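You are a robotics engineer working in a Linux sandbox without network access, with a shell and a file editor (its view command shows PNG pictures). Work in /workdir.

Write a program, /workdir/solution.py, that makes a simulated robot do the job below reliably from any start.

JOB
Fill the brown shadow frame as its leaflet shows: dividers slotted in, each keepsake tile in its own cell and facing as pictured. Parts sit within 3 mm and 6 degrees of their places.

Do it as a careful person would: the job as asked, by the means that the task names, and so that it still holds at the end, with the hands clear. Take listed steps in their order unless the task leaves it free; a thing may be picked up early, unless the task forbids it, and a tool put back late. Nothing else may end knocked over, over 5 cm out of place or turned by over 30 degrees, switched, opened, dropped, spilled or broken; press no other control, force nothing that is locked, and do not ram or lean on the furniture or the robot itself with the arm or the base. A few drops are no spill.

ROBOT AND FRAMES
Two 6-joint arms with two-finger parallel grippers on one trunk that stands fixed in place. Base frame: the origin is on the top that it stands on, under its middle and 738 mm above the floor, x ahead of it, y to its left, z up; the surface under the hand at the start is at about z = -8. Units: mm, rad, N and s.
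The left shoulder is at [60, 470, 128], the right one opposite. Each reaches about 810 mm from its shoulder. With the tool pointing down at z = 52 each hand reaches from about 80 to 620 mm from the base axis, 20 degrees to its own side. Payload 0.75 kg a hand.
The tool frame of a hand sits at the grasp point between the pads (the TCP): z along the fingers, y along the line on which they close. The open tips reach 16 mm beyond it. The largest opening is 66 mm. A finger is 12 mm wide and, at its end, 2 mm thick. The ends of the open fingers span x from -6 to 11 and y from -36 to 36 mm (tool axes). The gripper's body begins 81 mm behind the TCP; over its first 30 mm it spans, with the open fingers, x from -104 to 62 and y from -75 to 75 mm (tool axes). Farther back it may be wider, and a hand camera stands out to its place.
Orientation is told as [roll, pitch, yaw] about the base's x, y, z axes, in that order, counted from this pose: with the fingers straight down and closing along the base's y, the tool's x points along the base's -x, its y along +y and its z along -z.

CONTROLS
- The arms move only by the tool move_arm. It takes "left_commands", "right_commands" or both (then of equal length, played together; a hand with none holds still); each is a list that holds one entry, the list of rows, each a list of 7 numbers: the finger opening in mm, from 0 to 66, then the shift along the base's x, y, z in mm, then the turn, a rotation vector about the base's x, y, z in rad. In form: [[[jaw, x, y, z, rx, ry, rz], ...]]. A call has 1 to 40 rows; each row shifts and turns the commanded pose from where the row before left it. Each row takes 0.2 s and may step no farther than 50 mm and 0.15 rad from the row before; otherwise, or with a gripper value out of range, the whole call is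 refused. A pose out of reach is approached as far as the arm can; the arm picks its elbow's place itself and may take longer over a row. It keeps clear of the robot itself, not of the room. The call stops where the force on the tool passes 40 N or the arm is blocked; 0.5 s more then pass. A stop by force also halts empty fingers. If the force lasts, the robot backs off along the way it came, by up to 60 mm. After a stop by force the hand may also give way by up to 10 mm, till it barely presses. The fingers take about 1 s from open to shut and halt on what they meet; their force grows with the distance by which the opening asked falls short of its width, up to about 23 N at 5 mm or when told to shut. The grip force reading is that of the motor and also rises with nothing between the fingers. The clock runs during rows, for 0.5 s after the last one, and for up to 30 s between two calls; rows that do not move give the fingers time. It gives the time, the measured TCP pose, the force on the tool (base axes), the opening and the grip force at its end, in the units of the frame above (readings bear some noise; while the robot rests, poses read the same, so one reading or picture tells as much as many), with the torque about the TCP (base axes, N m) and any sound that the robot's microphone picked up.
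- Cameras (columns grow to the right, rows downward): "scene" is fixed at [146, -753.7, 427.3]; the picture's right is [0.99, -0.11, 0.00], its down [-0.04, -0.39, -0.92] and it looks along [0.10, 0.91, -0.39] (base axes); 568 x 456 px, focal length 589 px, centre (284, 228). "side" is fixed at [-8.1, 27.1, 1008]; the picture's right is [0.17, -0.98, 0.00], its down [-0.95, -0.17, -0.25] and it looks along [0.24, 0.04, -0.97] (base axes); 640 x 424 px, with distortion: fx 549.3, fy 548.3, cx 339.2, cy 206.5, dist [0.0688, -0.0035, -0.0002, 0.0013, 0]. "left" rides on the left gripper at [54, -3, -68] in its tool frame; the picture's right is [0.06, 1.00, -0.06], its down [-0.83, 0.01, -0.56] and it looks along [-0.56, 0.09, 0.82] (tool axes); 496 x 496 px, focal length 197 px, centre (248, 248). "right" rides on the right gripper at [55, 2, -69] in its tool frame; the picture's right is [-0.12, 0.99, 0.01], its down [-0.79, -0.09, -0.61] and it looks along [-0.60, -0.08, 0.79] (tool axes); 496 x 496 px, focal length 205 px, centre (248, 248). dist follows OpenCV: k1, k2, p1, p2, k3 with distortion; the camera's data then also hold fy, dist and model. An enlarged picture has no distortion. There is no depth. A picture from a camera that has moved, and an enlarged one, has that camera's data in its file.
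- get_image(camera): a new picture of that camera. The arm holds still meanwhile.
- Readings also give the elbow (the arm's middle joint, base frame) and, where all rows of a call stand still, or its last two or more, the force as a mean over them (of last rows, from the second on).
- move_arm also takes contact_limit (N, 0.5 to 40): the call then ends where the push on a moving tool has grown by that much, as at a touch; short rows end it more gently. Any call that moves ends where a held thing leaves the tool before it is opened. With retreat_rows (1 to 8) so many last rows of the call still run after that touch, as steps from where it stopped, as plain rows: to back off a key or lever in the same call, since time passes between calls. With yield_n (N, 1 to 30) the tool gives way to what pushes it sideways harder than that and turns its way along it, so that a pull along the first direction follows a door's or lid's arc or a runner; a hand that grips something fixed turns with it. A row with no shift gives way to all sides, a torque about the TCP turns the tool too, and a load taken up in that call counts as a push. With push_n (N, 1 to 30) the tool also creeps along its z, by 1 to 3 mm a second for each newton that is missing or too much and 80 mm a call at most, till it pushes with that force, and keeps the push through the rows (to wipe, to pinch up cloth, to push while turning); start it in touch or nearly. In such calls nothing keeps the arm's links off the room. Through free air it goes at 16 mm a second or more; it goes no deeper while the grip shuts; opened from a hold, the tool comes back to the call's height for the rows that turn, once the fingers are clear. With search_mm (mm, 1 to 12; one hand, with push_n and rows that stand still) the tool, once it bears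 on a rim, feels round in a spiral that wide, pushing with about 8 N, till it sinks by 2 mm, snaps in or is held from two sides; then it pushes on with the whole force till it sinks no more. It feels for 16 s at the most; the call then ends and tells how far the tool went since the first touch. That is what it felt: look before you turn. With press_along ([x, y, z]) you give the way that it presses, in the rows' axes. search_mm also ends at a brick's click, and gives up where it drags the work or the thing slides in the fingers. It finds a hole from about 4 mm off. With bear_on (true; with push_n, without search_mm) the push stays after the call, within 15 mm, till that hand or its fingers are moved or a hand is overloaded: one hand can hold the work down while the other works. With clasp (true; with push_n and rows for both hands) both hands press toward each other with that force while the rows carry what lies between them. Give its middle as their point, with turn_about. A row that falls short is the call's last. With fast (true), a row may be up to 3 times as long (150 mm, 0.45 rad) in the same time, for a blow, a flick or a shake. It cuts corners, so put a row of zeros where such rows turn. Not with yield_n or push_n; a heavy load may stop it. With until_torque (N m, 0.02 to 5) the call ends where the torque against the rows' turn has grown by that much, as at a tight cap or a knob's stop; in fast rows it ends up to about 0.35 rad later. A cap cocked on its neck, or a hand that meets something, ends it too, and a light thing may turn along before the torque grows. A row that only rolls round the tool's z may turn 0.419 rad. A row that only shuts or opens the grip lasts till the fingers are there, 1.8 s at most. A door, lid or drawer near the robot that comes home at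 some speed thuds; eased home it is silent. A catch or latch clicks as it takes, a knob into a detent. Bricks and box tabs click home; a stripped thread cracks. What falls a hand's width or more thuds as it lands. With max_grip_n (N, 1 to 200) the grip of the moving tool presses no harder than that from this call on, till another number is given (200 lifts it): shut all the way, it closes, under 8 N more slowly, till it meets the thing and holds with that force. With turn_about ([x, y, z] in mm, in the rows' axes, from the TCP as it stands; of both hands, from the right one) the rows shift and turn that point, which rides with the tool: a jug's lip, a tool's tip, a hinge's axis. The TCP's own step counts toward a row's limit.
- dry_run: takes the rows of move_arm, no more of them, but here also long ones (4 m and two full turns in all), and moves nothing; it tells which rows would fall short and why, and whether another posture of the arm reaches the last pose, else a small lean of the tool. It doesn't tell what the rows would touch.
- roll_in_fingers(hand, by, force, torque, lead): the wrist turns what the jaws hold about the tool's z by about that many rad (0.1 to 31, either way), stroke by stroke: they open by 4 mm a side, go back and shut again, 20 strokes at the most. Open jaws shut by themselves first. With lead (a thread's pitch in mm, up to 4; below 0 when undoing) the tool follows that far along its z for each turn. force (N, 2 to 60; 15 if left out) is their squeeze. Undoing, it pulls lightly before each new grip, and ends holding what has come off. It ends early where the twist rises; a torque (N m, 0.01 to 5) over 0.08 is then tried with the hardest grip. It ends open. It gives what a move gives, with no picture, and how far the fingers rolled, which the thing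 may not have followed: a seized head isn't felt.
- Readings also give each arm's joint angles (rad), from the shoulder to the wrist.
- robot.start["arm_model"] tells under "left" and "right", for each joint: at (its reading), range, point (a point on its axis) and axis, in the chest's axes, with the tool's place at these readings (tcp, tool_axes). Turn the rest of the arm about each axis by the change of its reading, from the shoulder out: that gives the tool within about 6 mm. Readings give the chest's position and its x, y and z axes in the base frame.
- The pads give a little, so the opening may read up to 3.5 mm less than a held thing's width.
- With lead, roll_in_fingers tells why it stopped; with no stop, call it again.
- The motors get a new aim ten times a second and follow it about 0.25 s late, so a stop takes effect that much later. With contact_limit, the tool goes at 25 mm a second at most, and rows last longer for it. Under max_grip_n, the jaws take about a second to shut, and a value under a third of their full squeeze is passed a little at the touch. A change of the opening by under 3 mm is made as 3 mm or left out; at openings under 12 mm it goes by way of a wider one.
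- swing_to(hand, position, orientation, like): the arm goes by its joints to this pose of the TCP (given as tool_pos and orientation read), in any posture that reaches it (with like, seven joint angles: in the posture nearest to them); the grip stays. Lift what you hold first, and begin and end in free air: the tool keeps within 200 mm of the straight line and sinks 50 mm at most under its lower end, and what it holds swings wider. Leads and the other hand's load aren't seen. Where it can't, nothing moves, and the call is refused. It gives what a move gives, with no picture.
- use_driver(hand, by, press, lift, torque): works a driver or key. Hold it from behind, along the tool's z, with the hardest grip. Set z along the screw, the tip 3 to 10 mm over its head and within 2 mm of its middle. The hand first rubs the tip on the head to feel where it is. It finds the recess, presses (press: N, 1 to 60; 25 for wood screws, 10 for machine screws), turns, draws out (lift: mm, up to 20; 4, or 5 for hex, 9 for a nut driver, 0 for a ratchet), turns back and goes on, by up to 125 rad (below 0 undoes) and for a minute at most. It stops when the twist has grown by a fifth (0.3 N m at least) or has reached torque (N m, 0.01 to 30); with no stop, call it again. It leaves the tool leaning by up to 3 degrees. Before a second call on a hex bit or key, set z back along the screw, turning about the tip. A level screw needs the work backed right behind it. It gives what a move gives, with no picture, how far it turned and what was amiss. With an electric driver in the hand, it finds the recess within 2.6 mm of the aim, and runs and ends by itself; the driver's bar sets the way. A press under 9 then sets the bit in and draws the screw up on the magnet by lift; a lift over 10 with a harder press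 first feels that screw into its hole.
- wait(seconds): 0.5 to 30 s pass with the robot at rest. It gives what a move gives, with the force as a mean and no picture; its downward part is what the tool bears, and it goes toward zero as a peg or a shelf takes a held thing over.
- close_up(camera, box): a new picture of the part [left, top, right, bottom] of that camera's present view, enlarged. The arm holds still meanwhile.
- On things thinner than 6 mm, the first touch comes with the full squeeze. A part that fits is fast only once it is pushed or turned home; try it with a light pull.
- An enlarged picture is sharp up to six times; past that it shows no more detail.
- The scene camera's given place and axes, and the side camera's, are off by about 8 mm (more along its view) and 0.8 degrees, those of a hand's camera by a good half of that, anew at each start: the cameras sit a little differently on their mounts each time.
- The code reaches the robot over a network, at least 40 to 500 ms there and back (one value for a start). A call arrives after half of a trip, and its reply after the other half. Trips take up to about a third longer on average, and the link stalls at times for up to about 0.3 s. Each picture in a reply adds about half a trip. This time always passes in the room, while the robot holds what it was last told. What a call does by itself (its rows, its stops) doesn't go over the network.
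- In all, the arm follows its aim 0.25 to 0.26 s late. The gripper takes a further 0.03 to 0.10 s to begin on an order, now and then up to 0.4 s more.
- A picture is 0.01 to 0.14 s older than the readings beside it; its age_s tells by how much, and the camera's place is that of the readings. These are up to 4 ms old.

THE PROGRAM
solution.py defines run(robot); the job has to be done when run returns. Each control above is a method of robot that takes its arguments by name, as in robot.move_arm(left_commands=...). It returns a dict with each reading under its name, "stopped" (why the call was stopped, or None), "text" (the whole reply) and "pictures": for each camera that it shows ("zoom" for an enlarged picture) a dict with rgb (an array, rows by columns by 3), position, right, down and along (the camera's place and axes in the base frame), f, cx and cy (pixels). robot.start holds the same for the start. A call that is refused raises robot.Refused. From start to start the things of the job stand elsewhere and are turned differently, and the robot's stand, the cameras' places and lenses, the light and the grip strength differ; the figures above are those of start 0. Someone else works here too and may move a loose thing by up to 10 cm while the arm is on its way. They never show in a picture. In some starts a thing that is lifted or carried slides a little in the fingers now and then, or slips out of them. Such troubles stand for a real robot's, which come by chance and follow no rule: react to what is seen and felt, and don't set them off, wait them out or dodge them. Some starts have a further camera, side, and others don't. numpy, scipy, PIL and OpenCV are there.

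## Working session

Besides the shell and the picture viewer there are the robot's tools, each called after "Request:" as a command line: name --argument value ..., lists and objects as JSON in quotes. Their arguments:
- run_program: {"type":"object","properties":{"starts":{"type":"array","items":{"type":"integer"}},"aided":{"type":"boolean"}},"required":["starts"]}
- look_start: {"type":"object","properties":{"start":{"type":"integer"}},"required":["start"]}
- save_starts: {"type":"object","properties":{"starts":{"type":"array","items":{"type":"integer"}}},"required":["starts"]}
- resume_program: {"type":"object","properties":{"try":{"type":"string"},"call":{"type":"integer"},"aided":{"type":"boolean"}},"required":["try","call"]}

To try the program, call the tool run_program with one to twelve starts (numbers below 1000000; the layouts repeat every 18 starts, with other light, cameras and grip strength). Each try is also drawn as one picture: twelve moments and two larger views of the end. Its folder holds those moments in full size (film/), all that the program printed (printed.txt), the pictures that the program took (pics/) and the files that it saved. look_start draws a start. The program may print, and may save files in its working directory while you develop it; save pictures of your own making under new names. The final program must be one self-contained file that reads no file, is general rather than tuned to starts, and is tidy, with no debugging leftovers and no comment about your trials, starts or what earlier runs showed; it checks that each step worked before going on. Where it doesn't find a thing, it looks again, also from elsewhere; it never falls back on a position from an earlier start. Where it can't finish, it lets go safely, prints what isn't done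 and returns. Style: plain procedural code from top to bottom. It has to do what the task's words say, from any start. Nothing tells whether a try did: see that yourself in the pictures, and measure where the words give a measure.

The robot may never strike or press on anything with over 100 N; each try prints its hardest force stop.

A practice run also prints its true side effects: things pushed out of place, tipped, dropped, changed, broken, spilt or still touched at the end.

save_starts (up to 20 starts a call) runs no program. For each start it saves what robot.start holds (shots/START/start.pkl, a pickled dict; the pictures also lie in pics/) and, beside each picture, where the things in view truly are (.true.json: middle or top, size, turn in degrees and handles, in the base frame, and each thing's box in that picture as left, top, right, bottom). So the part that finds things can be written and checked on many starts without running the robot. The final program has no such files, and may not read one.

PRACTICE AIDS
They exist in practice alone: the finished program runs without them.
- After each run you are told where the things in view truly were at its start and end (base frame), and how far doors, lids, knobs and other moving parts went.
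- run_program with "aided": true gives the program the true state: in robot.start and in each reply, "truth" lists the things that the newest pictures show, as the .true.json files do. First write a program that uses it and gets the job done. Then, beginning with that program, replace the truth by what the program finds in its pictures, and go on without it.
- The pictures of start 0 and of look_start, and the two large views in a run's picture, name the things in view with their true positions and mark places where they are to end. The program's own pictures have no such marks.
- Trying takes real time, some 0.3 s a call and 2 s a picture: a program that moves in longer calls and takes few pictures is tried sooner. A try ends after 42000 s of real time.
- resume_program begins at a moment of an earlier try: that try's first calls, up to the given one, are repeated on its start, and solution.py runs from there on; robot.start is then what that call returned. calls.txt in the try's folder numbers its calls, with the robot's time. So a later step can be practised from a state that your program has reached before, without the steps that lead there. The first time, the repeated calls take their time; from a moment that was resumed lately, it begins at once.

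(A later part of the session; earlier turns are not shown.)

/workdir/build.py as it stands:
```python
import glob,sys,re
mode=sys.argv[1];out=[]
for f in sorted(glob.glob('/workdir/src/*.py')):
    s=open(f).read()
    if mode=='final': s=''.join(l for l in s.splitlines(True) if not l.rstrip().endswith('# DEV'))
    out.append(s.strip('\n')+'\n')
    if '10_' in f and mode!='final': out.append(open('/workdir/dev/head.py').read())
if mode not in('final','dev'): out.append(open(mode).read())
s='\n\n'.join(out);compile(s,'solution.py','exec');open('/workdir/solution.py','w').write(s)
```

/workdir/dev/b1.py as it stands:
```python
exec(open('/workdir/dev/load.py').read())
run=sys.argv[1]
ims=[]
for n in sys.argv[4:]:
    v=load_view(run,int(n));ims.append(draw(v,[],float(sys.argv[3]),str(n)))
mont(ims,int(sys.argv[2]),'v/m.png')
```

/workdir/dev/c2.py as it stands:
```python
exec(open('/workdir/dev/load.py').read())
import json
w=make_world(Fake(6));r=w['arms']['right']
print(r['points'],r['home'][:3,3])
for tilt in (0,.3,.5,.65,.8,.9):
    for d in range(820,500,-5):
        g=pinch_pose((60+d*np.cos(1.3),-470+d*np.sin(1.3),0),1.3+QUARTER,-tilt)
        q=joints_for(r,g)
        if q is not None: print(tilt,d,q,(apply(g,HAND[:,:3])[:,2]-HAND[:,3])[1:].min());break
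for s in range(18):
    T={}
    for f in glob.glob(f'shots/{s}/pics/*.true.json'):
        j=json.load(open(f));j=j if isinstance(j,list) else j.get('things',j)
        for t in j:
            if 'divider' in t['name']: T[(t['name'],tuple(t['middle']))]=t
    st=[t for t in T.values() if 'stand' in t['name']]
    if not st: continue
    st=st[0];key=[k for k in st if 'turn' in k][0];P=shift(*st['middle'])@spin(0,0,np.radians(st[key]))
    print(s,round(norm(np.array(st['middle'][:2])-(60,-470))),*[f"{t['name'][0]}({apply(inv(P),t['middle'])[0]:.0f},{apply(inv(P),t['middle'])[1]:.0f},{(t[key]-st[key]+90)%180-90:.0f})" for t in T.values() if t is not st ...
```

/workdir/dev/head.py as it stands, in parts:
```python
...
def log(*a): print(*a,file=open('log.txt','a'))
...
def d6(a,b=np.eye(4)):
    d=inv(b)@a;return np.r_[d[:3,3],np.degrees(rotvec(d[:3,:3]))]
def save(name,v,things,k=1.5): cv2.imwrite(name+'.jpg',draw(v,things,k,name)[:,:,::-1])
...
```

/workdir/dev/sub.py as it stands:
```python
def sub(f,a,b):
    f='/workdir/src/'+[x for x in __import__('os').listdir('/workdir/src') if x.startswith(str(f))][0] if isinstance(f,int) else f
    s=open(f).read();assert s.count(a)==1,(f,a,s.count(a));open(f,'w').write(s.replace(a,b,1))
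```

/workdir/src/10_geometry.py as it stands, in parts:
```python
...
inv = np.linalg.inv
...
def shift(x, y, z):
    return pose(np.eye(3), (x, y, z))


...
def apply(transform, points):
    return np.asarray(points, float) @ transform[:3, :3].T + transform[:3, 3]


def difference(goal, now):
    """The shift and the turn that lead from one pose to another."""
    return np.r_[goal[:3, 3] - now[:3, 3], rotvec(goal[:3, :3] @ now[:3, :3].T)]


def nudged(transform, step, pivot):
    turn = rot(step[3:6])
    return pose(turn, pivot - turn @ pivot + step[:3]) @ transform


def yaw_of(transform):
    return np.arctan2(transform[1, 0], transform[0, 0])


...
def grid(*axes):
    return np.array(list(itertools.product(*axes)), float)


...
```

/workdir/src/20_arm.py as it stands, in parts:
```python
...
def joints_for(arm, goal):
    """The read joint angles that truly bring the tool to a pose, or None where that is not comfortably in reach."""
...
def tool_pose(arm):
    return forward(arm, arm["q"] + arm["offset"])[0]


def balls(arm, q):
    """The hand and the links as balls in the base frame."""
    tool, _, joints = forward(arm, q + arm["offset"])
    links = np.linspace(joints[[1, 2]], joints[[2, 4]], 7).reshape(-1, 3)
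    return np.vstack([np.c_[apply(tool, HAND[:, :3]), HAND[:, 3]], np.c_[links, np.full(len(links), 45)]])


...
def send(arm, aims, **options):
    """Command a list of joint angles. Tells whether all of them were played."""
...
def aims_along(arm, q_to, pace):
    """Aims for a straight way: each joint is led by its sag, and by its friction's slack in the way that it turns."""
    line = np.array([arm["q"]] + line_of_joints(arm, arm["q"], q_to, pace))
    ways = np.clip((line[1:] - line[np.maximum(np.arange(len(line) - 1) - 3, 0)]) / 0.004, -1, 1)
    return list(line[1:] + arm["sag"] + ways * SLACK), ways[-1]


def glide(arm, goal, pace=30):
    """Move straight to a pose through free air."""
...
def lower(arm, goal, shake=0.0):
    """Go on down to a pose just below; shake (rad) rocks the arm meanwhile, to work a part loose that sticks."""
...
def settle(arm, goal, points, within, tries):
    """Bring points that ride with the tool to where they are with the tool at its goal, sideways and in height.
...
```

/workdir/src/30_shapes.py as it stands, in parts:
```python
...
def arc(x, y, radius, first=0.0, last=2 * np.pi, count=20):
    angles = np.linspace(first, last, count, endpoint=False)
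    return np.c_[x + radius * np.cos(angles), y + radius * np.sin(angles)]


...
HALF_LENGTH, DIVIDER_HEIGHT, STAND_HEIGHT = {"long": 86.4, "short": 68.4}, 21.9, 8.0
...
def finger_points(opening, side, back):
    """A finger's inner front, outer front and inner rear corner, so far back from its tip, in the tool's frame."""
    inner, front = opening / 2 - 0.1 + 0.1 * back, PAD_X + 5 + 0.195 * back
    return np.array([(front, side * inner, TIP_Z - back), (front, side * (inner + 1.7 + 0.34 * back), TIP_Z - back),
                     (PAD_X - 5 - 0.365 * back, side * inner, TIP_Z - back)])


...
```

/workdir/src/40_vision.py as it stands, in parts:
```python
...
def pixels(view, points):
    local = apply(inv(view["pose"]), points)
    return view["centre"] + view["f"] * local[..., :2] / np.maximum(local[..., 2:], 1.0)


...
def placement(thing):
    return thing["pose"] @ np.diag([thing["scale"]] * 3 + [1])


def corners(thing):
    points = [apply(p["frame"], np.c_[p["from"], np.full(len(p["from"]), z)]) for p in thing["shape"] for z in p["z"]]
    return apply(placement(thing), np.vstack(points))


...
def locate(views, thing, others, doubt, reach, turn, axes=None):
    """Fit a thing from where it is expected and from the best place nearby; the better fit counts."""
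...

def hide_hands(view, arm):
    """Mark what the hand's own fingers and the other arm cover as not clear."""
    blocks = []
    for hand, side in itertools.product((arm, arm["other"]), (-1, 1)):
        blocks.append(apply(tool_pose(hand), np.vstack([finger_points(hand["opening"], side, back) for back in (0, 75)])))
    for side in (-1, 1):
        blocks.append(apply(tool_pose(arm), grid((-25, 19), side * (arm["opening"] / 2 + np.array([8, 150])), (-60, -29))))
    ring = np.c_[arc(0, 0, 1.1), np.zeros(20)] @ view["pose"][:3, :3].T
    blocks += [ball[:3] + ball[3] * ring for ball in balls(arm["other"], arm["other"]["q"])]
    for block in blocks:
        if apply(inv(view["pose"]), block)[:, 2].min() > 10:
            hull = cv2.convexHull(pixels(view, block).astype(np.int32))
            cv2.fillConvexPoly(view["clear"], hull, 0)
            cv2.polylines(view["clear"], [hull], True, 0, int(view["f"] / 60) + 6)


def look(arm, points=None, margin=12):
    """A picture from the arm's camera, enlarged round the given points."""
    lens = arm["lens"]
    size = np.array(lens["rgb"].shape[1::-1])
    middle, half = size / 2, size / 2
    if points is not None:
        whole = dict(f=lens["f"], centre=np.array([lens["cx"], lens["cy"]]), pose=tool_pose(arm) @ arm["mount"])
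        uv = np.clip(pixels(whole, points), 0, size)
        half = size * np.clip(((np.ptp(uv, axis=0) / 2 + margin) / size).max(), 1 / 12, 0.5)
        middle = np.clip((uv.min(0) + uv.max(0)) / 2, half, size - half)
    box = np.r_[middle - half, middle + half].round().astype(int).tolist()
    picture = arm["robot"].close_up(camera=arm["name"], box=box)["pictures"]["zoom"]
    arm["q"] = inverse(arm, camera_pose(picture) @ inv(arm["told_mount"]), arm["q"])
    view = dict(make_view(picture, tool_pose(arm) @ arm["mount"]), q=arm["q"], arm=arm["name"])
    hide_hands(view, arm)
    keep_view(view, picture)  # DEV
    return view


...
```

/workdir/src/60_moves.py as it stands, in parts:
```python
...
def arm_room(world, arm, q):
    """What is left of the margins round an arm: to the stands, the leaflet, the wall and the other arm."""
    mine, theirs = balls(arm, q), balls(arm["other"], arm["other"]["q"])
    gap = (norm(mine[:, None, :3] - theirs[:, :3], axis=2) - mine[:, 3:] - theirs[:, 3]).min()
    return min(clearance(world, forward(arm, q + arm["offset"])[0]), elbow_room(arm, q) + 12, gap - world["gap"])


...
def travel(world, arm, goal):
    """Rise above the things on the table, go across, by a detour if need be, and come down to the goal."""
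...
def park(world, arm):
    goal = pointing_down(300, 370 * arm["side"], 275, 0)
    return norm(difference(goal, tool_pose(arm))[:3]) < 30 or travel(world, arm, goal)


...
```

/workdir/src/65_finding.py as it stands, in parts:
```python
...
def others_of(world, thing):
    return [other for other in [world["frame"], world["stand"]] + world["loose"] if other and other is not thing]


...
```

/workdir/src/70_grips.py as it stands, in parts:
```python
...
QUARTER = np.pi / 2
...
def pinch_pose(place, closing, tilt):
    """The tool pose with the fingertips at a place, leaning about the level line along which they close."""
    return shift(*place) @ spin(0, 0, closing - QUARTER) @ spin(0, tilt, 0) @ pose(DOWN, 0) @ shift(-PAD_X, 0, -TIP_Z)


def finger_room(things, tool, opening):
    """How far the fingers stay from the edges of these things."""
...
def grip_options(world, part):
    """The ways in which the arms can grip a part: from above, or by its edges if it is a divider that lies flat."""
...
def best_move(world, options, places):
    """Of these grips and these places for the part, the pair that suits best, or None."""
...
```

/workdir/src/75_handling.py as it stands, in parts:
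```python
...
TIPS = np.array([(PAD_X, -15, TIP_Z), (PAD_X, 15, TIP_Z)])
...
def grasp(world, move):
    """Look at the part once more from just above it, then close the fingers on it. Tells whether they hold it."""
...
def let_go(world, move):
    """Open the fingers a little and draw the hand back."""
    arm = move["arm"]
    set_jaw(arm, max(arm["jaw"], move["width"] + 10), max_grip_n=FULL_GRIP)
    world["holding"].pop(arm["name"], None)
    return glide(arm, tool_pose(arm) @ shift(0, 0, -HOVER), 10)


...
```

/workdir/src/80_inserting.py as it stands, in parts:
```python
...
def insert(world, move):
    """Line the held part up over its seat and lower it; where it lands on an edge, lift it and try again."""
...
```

View /workdir/v/m.png

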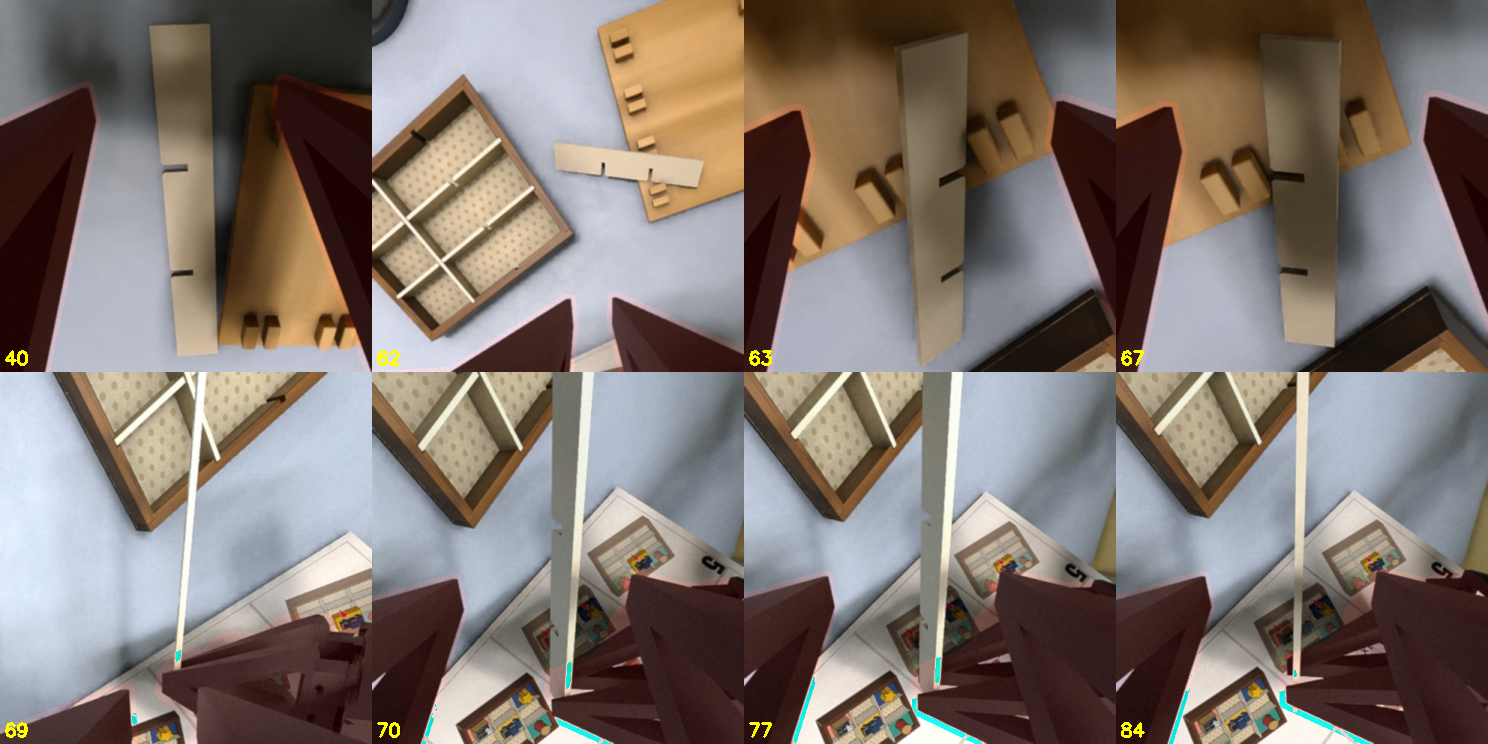

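```bash
cd /workdir && sed -i "s/'middle'/'centre'/g; s/key=\[k for k in st if 'turn' in k\]\[0\]/key='yaw'/" dev/c2.py && python3 dev/c2.py | tail -18; head -5 runs/023_start6/calls.txt | cut -c1-200; sed -n '/== pick short/,$p' runs/023_start0/log.txt | cut -c1-150; python3 dev/b1.py runs/023_start10 3 1 33 35 38 && cp v/m.png v/m1.png; python3 dev/b1.py runs/023_start8 3 1 30 32 33; python3 -c "
import cv2,numpy as np
cv2.imwrite('v/m.png',np.vstack([cv2.imread('v/m1.png'),cv2.imread('v/m.png')]))"
```

```text
0.9 750 [ 1.3   1.09  0.74 -0.    0.41 -0.  ] -2.9700065368199624
0 824 l(-7,-44,-3) s(0,20,0) l(3,1,-7) s(0,61,0)
1 767 l(-0,-64,0) s(0,22,0) l(0,-22,0) s(1,65,13)
2 767 l(-15,-74,-2) s(0,20,18) l(9,-16,-6) s(0,60,0)
3 859 l(1,-56,18) s(-0,19,0) l(-18,-3,-1) s(-0,57,0)
4 763 l(-0,-104,2) s(-0,21,0) l(-4,-48,4) s(0,64,0)
5 843 l(-12,-65,6) s(0,20,0) l(1,-19,0) s(1,59,0)
6 750 l(-2,-92,7) s(0,19,-14) l(-17,-32,3) s(0,56,0)
7 718 l(-11,-47,0) s(0,21,0) l(-0,-20,0) s(-0,62,0)
8 749 l(-7,-65,-6) s(-4,-3,2) l(-1,-25,-6) s(1,60,0)
9 762 l(-0,-56,0) s(-0,19,0) l(1,-35,-1) s(-1,56,0)
10 737 l(-3,-69,1) s(1,19,0) l(-16,-40,-3) s(0,56,0)
11 821 l(10,-76,0) s(1,21,-16) l(10,-33,0) s(0,63,-14)
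12 711 l(-12,-52,-6) s(-1,19,-14) l(-7,-19,0) s(0,58,0)
13 761 l(6,-38,1) s(-1,35,-3) l(4,-3,1) s(0,60,0)
15 807 l(4,-60,0) s(4,6,-2) l(5,-20,0) s(-1,59,16)
16 730 l(8,-43,1) s(0,19,0) l(8,-5,1) s(0,57,-17)
17 728 l(-20,-74,1) s(-0,18,0) l(-27,-36,1) s(0,56,0)
1 0.1 s dry_run
2 3.6 s move_arm
3 3.7 s dry_run
4 5.9 s move_arm
5 5.9 s close_up
== pick short left 0.3 [ 3.7   0.   25.02  0.    0.    0.  ]
hover 50 1.0 97 [-0.45  0.94 -0.72 -0.    0.05 -0.37]
shut 2.2 3.0 [-0.31 -0.33 -0.45  0.   -0.   -0.01]
set down True [220.42  59.    -9.59]
relocate stand 51 0.8254091739654541 0.9407744874715261 [-0.52  1.44  0.03  0.01  0.   -0.15]
  divider short True 43 0.97 312 [220.68  51.06  -7.6 ]
```

View /workdir/v/m.png

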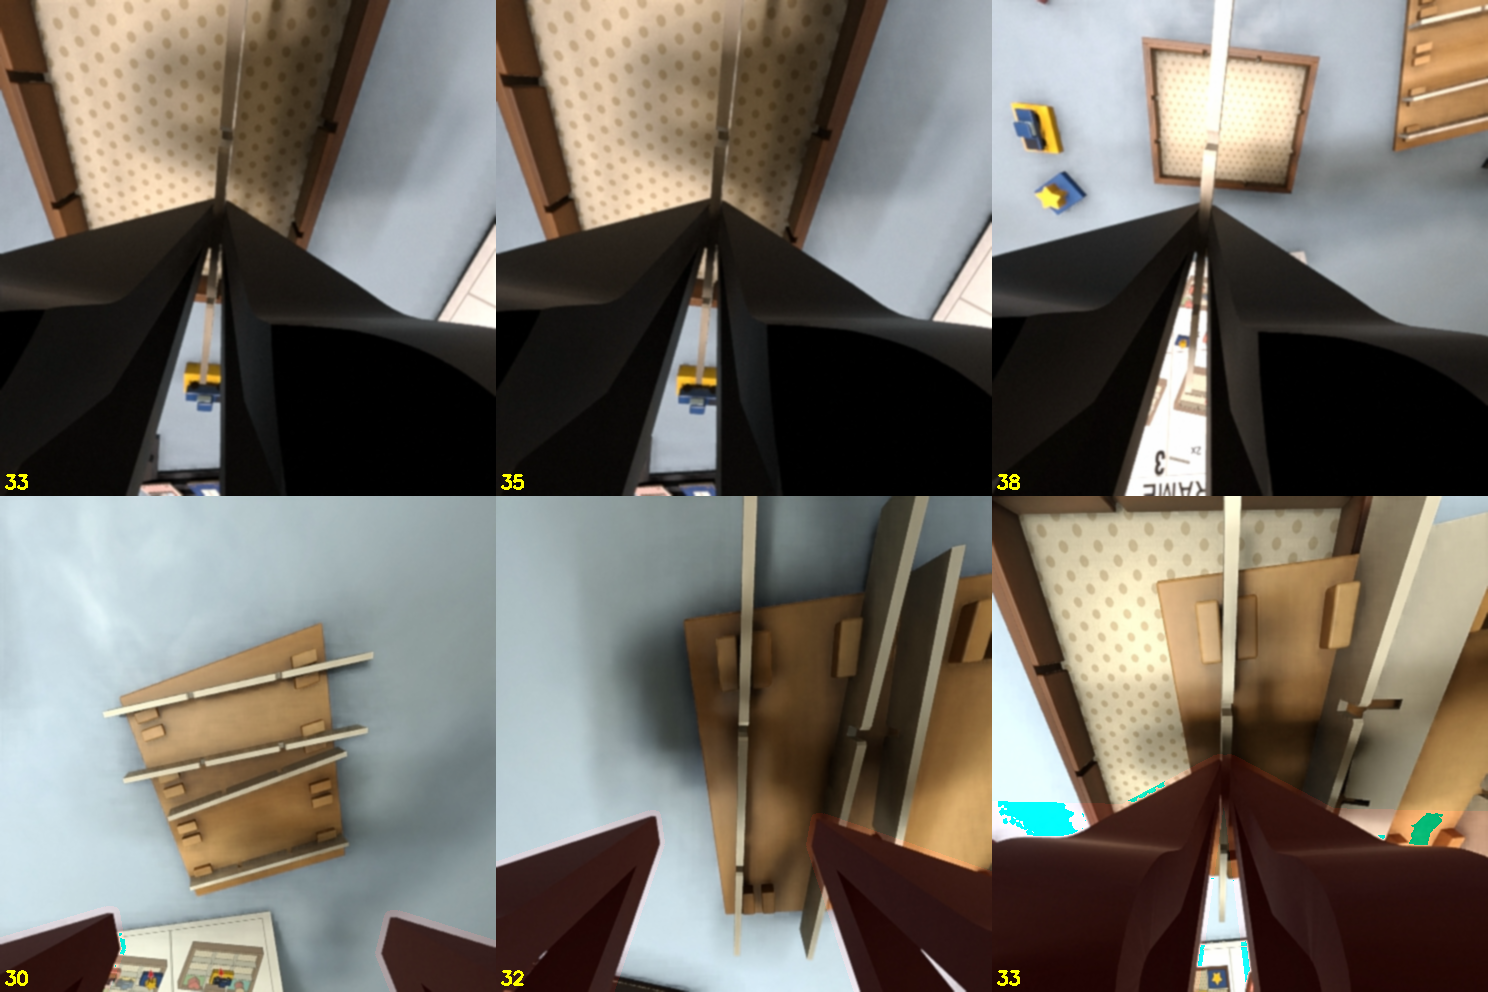

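```bash
cd /workdir && cat > /tmp/e.py <<'E'
import sys;sys.path.insert(0,'/workdir/dev')
from sub import sub
s=open('/workdir/src/40_vision.py').read()
a=s.index('def hide_hands');b=s.index('def look(')
s=s[:a]+'''def hide_hands(view, arm):
    """Mark what the hand's own fingers and the other arm cover as not clear."""
    def fingers(hand):
        return [apply(tool_pose(hand), np.vstack([finger_points(hand["opening"], side, back) for back in (0, 65)]))
                for side in (-1, 1)]

    ring = np.c_[arc(0, 0, 1.1), np.zeros(20)] @ view["pose"][:3, :3].T
    other = fingers(arm["other"]) + [ball[:3] + ball[3] * ring for ball in balls(arm["other"], arm["other"]["q"])]
    roots = [apply(tool_pose(arm), grid((-25, 19), side * (arm["opening"] / 2 + np.array([8, 150])), (-50, -29))) for side in (-1, 1)]
    for block in fingers(arm) + roots + [block for block in other if apply(inv(view["pose"]), block)[:, 2].min() > 10]:
        hull = cv2.convexHull(pixels(view, block).clip(-9000, 9000).astype(np.int32))
        cv2.fillConvexPoly(view["clear"], hull, 0)
        cv2.polylines(view["clear"], [hull], True, 0, int(view["f"] / 60) + 6)


'''+s[b:]
open('/workdir/src/40_vision.py','w').write(s)
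E
python3 /tmp/e.py
cat >> dev/head.py <<'E'
def resume(robot,path):
    world,extra=pickle.load(open(path,'rb'))
    for a in world['arms'].values(): a['robot']=robot
    return world,extra
def truth(robot,cam='scene',key='divider'):
    r=robot.get_image(camera=cam)
    return [(t['name'][:9],t['centre'],t['yaw'],t['tilt']) for t in r.get('truth',[]) if key in t['name']]
E
cat > dev/callno.py <<'E'
import sys,glob
run=sys.argv[1];L=[l.split() for l in open(run+'/calls.txt')];c=[l[0] for l in L if l[-1]=='close_up']
print({f[-7:-4]:int(c[int(f[-7:-4])-1]) for f in sorted(glob.glob(run+'/worlds/*'))})
E
for s in 8 5 2; do python3 dev/callno.py runs/023_start$s; done
cat > dev/t_w1.py <<'E'
def press_pose(world, arm, part, lift_at):
    stand, options = world["stand"], []
    edges = lambda point: np.r_[(70, 80) - point[:2], (70, 80) + point[:2]]
    lifted = np.maximum(edges(apply(inv(placement(stand)), lift_at)), 1)
    for x, y, tilt, roll in grid(range(-60, 61, 10), range(-70, 71, 10), (0.55, 0.8), (0, -QUARTER, QUARTER)):
        place = apply(placement(stand), (x, y, STAND_HEIGHT + 3))
        tool = pinch_pose(place, np.arctan2(*(place - arm["points"][0])[1::-1]) + QUARTER, -tilt)
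        tool = nudged(tool, np.r_[0, 0, 0, roll * tool[:3, 2]], place)
        options.append(((edges(np.array((x, y))) / lifted).min(), tool, (x,y,tilt,roll)))
    things = others_of(world, None)
    for lev, tool, tag in sorted(options, key=lambda o: -o[0]):
        if finger_room(things, shift(0, 0, 2) @ tool, 0) < 3: continue
        q = joints_for(arm, tool)
        if q is not None and arm_room(dict(world, gap=8), arm, q) > 0:
            log('press', lev, tag, q)
            return tool
def run(robot):
    world,(kind,seats,parts)=resume(robot,'/workdir/runs/023_startSS/worlds/NN.pkl')
    places=[world["frame"]["pose"] @ seat for seat in seats]
    parts=[p for p in parts if 0.07<abs(np.sin(yaw_of(p['pose'])-yaw_of(world['stand']['pose'])))<.14]
    move=best_move(world,[o for p in parts for o in grip_options(world,p)],places)
    arm=move['arm'];helper=arm['other']
    park(world,helper);print(grasp(world,move));print(truth(robot))
    helper['jaw']=0
    tool=press_pose(world,helper,move['part'],tool_pose(arm)[:3,3])
    near=dict(world,gap=0)
    print(travel(near,helper,tool@shift(0,0,-45)))
    v=look(helper,corners(world['stand']))
    f=locate([v],world['stand'],others_of(world,world['stand']),(6,6,6,.02,.02,.03),18,.05);print(f['score'],f['count'],d6(f['pose'],world['stand']['pose']));save('a',v,[f])
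    tool=shift(*(apply(f['pose']@inv(world['stand']['pose']),tool[:3,3])-tool[:3,3]))@tool
    glide(helper,shift(0,0,6)@tool@shift(0,0,-10),10)
    settle(helper,shift(0,0,6)@tool,TIPS,(2,2),4)
    for d in (3,10,20,30):
        lower(helper,shift(0,0,-d)@tool);print(d,difference(tool_pose(helper),tool)[:3],helper['force'])
    top=tool_pose(arm)
    for h in (3,6,10,15,20,28,36):
        q=joints_for(arm,shift(0,0,h)@top);aims,_=aims_along(arm,q,5);send(arm,aims[-2:]+aims[-1:]*2)
        print(h,difference(tool_pose(arm),top)[:3],arm['force'],helper['force'],[t[1:] for t in truth(robot) if t[0][0] in 'ld'])
    save('b',look(arm),[])
    print(open('log.txt').read())
E
sed 's/SS/8/;s/NN/031/' dev/t_w1.py > /tmp/t.py; python3 build.py /tmp/t.py
```

```text
{'031': 103, '043': 165, '049': 187, '055': 217, '061': 247, '067': 273, '073': 303}
{'031': 103, '051': 211, '073': 287, '101': 402, '121': 472, '141': 542, '161': 612, '181': 682, '201': 752, '221': 822}
{'030': 99, '040': 160, '046': 185, '055': 235, '084': 359, '104': 431, '124': 503}
```

Request:
resume_program --try "023_start8" --call 103 --aided true

```text
start 8: the program crashed; ended at 170 s after 11 calls; force stops 0; side effects: tray long0 is still touched; picture: runs/024_start8/film.png
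truly, at the start (base frame, mm): shadow frame middle [191.0, -27.0, 8.0], turned 173.0 degrees; long divider middle [274.0, 214.0, 13.0], turned -79.0 degrees; short divider middle [334.0, 229.0, 13.0], turned 109.0 degrees; long divider middle [314.0, 220.0, 13.0], turned -79.0 degrees; short divider middle [396.0, 243.0, 13.0], turned 107.0 degrees; toy truck tile middle [350.0, -161.0, 12.0], turned 120.0 degrees; thread spool tile middle [384.0, -390.0, 15.0], turned -48.0 degrees; heart tile middle [57.0, -152.0, 11.0], turned 45.0 degrees; star tile middle [174.0, -291.0, 11.0], turned -94.0 degrees; photo block tile middle [304.0, -255.0, 11.0], turned 109.0 degrees; divider stand middle [338.0, 226.0, 2.0], turned -73.0 degrees; frame leaflet middle [570.0, 74.0, 116.0], turned -82.0 degrees; pink album page middle [316.0, -533.0, 14.0], turned -124.0 degrees
truly, at the end (base frame, mm): shadow frame middle [191.0, -27.0, 8.0], turned 173.0 degrees; long divider middle [274.0, 213.0, 13.0], turned -79.0 degrees; short divider middle [333.0, 229.0, 13.0], turned 109.0 degrees; long divider middle [313.0, 220.0, 13.0], turned -79.0 degrees; short divider middle [395.0, 243.0, 13.0], turned 107.0 degrees; toy truck tile middle [350.0, -161.0, 12.0], turned 120.0 degrees; thread spool tile middle [384.0, -390.0, 15.0], turned -48.0 degrees; heart tile middle [57.0, -152.0, 11.0], turned 45.0 degrees; star tile middle [174.0, -291.0, 11.0], turned -94.0 degrees; photo block tile middle [304.0, -255.0, 11.0], turned 109.0 degrees; divider stand middle [338.0, 226.0, 2.0], turned -73.0 degrees; pink album page middle [316.0, -533.0, 14.0], turned -124.0 degrees; frame leaflet middle [570.0, 74.0, 116.0], turned -82.0 degrees; title cover middle [387.0, -581.0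, 12.0], turned -124.0 degrees; page rest middle [346.0, -641.0, 2.0], turned -124.0 degrees; back cover middle [234.0, -653.0, 30.0], turned -124.0 degrees
True
[('long divi', [274.0, 213.0, 13.0], -79.0, 0), ('short div', [333.0, 229.0, 13.0], 109.0, 0), ('long divi', [313.0, 220.0, 13.0], -79.0, 0), ('short div', [395.0, 243.0, 13.0], 107.0, 0), ('divider s', [338.0, 226.0, 2.0], -73.0, 0)]
Traceback (most recent call last):
  File "solution.py", line 1673, in run
    print(travel(near,helper,tool@shift(0,0,-45)))
                             ~~~~^~~~~~~~~~~~~~~
ValueError: matmul: Input operand 0 does not have enough dimensions (has 0, gufunc core with signature (n?,k),(k,m?)->(n?,m?) requires 1)
```

```bash
cd /workdir && cat > dev/t_w2.py <<'E'
def run(robot):
    world,(kind,seats,parts)=resume(robot,'/workdir/runs/023_startSS/worlds/NN.pkl')
    places=[world["frame"]["pose"] @ seat for seat in seats]
    parts=[p for p in parts if 0.07<abs(np.sin(yaw_of(p['pose'])-yaw_of(world['stand']['pose'])))<.14]
    move=best_move(world,[o for p in parts for o in grip_options(world,p)],places)
    arm=move['arm'];helper=arm['other']
    park(world,helper);print(grasp(world,move));print(truth(robot))
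    top=tool_pose(arm);u=move['part']['pose'][:3,0]
    def go(s,h):
        lower(arm,shift(*(u*s+(0,0,h)))@top)
        print(s,h,difference(tool_pose(arm),top)[:3],arm['force'],[t[1:] for t in truth(robot) if t[0][0] in 'ld'])
    for s,h in ((0,-6),(0,-12),(10,-12),(20,-12),(30,-12),(30,-20),(15,-20),(0,-20),(-15,-20),(0,0),(0,4),(0,8),(0,14)): go(s,h)
    print(robot.wait(seconds=2)['left_force'])
    go(0,0);let_go(world,move);print(robot.wait(seconds=2)['left_force'])
E
sed 's/SS/8/;s/NN/031/' dev/t_w2.py > /tmp/t.py; python3 build.py /tmp/t.py
```

```text
(no output)
```

Request:
resume_program --try "023_start8" --call 103 --aided true

```text
start 8: the program ran to its end; ended at 214 s after 43 calls; force stops 0; side effects: none; picture: runs/025_start8/film.png
truly, at the start (base frame, mm): shadow frame middle [191.0, -27.0, 8.0], turned 173.0 degrees; long divider middle [274.0, 214.0, 13.0], turned -79.0 degrees; short divider middle [334.0, 229.0, 13.0], turned 109.0 degrees; long divider middle [314.0, 220.0, 13.0], turned -79.0 degrees; short divider middle [396.0, 243.0, 13.0], turned 107.0 degrees; toy truck tile middle [350.0, -161.0, 12.0], turned 120.0 degrees; thread spool tile middle [384.0, -390.0, 15.0], turned -48.0 degrees; heart tile middle [57.0, -152.0, 11.0], turned 45.0 degrees; star tile middle [174.0, -291.0, 11.0], turned -94.0 degrees; photo block tile middle [304.0, -255.0, 11.0], turned 109.0 degrees; divider stand middle [338.0, 226.0, 2.0], turned -73.0 degrees; frame leaflet middle [570.0, 74.0, 116.0], turned -82.0 degrees; pink album page middle [316.0, -533.0, 14.0], turned -124.0 degrees
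truly, at the end (base frame, mm): shadow frame middle [191.0, -27.0, 8.0], turned 173.0 degrees; long divider middle [269.0, 213.0, 14.0], turned -80.0 degrees; short divider middle [334.0, 228.0, 7.0], turned 106.0 degrees; long divider middle [309.0, 218.0, 13.0], turned -80.0 degrees; short divider middle [391.0, 239.0, 13.0], turned 106.0 degrees; toy truck tile middle [350.0, -161.0, 12.0], turned 120.0 degrees; thread spool tile middle [384.0, -390.0, 15.0], turned -48.0 degrees; heart tile middle [57.0, -152.0, 11.0], turned 45.0 degrees; star tile middle [174.0, -291.0, 11.0], turned -94.0 degrees; photo block tile middle [304.0, -255.0, 11.0], turned 109.0 degrees; divider stand middle [334.0, 223.0, 2.0], turned -74.0 degrees; pink album page middle [316.0, -533.0, 14.0], turned -124.0 degrees; frame leaflet middle [570.0, 74.0, 116.0], turned -82.0 degrees; title cover middle [387.0, -581.0, 12.0], turned -124.0 degrees; page rest middle [346.0, -641.0, 2.0], turned -124.0 degrees; back cover middle [234.0, -653.0, 30.0], turned -124.0 degrees
True
[('long divi', [273.0, 214.0, 13.0], -79.0, 0), ('short div', [333.0, 229.0, 13.0], 109.0, 0), ('long divi', [312.0, 220.0, 13.0], -79.0, 0), ('short div', [395.0, 243.0, 13.0], 107.0, 0), ('divider s', [337.0, 225.0, 2.0], -73.0, 0)]
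0 -6 [ 0.18 -0.93 -0.3 ] [-1.4  4.5 19. ] [([273.0, 213.0, 13.0], -79.0, 0), ([313.0, 219.0, 13.0], -79.0, 0), ([338.0, 225.0, 2.0], -73.0, 0)]
0 -12 [ 0.93 -2.37 -1.57] [-3.3  3.4 21.6] [([274.0, 212.0, 13.0], -79.0, 0), ([313.0, 218.0, 13.0], -79.0, 0), ([338.0, 224.0, 2.0], -73.0, 0)]
10 -12 [ 0.51 -2.22 -2.54] [ 3.2 -4.7 15.2] [([274.0, 212.0, 13.0], -79.0, 1), ([313.0, 218.0, 13.0], -79.0, 0), ([338.0, 224.0, 2.0], -73.0, 0)]
20 -12 [-2.53  6.33 -2.57] [ 1.4 -5.9 15.6] [([271.0, 220.0, 13.0], -80.0, 1), ([310.0, 226.0, 13.0], -80.0, 0), ([335.0, 231.0, 2.0], -74.0, 0)]
30 -12 [-4.28 16.48 -2.53] [ 2.6 -5.1 13.5] [([269.0, 230.0, 13.0], -81.0, 0), ([308.0, 235.0, 13.0], -81.0, 0), ([333.0, 240.0, 2.0], -75.0, 0)]
30 -20 [-4.43 17.3  -6.16] [-0.8 -1.2 22.6] [([269.0, 231.0, 13.0], -81.0, 0), ([308.0, 235.0, 13.0], -81.0, 0), ([333.0, 240.0, 2.0], -75.0, 0)]
15 -20 [-3.27 16.1  -9.01] [-6.   8.5 28.1] [([270.0, 229.0, 13.0], -80.0, 0), ([309.0, 234.0, 13.0], -80.0, 0), ([334.0, 239.0, 2.0], -74.0, 0)]
0 -20 [ 2.59  4.02 -9.38] [-3.2  8.1 26. ] [([276.0, 218.0, 13.0], -80.0, 0), ([315.0, 223.0, 13.0], -80.0, 0), ([340.0, 228.0, 2.0], -74.0, 0)]
-15 -20 [  7.07 -10.25  -9.21] [-2.5  8.6 24.7] [([280.0, 203.0, 13.0], -80.0, 0), ([320.0, 209.0, 13.0], -80.0, 0), ([345.0, 214.0, 2.0], -74.0, 0)]
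0 0 [-3.27  0.08 -7.49] [ 0.9 -1.3  0.2] [([270.0, 214.0, 15.0], -80.0, 1), ([309.0, 219.0, 14.0], -80.0, 1), ([334.0, 224.0, 3.0], -74.0, 1)]
0 4 [-4.71  1.58 -3.99] [ 0.8 -0.6  0.3] [([268.0, 215.0, 18.0], -80.0, 1), ([308.0, 220.0, 17.0], -80.0, 2), ([333.0, 226.0, 5.0], -74.0, 2)]
0 8 [-5.9   3.21 -2.58] [-0.2 -1.1 -0.4] [([267.0, 217.0, 20.0], -80.0, 2), ([307.0, 222.0, 18.0], -80.0, 2), ([331.0, 227.0, 6.0], -74.0, 2)]
0 14 [-7.71  4.99  2.62] [-0.2 -1.  -3.2] [([265.0, 219.0, 25.0], -80.0, 2), ([305.0, 224.0, 22.0], -80.0, 4), ([329.0, 229.0, 9.0], -74.0, 4)]
[-0.4, -0.5, -3.0]
0 0 [-3.3  -0.55 -0.95] [ 0.3  0.5 -0.5] [([270.0, 213.0, 21.0], -80.0, 1), ([309.0, 218.0, 18.0], -80.0, 3), ([334.0, 223.0, 6.0], -74.0, 3)]
[-1.0, 0.0, -1.0]
```

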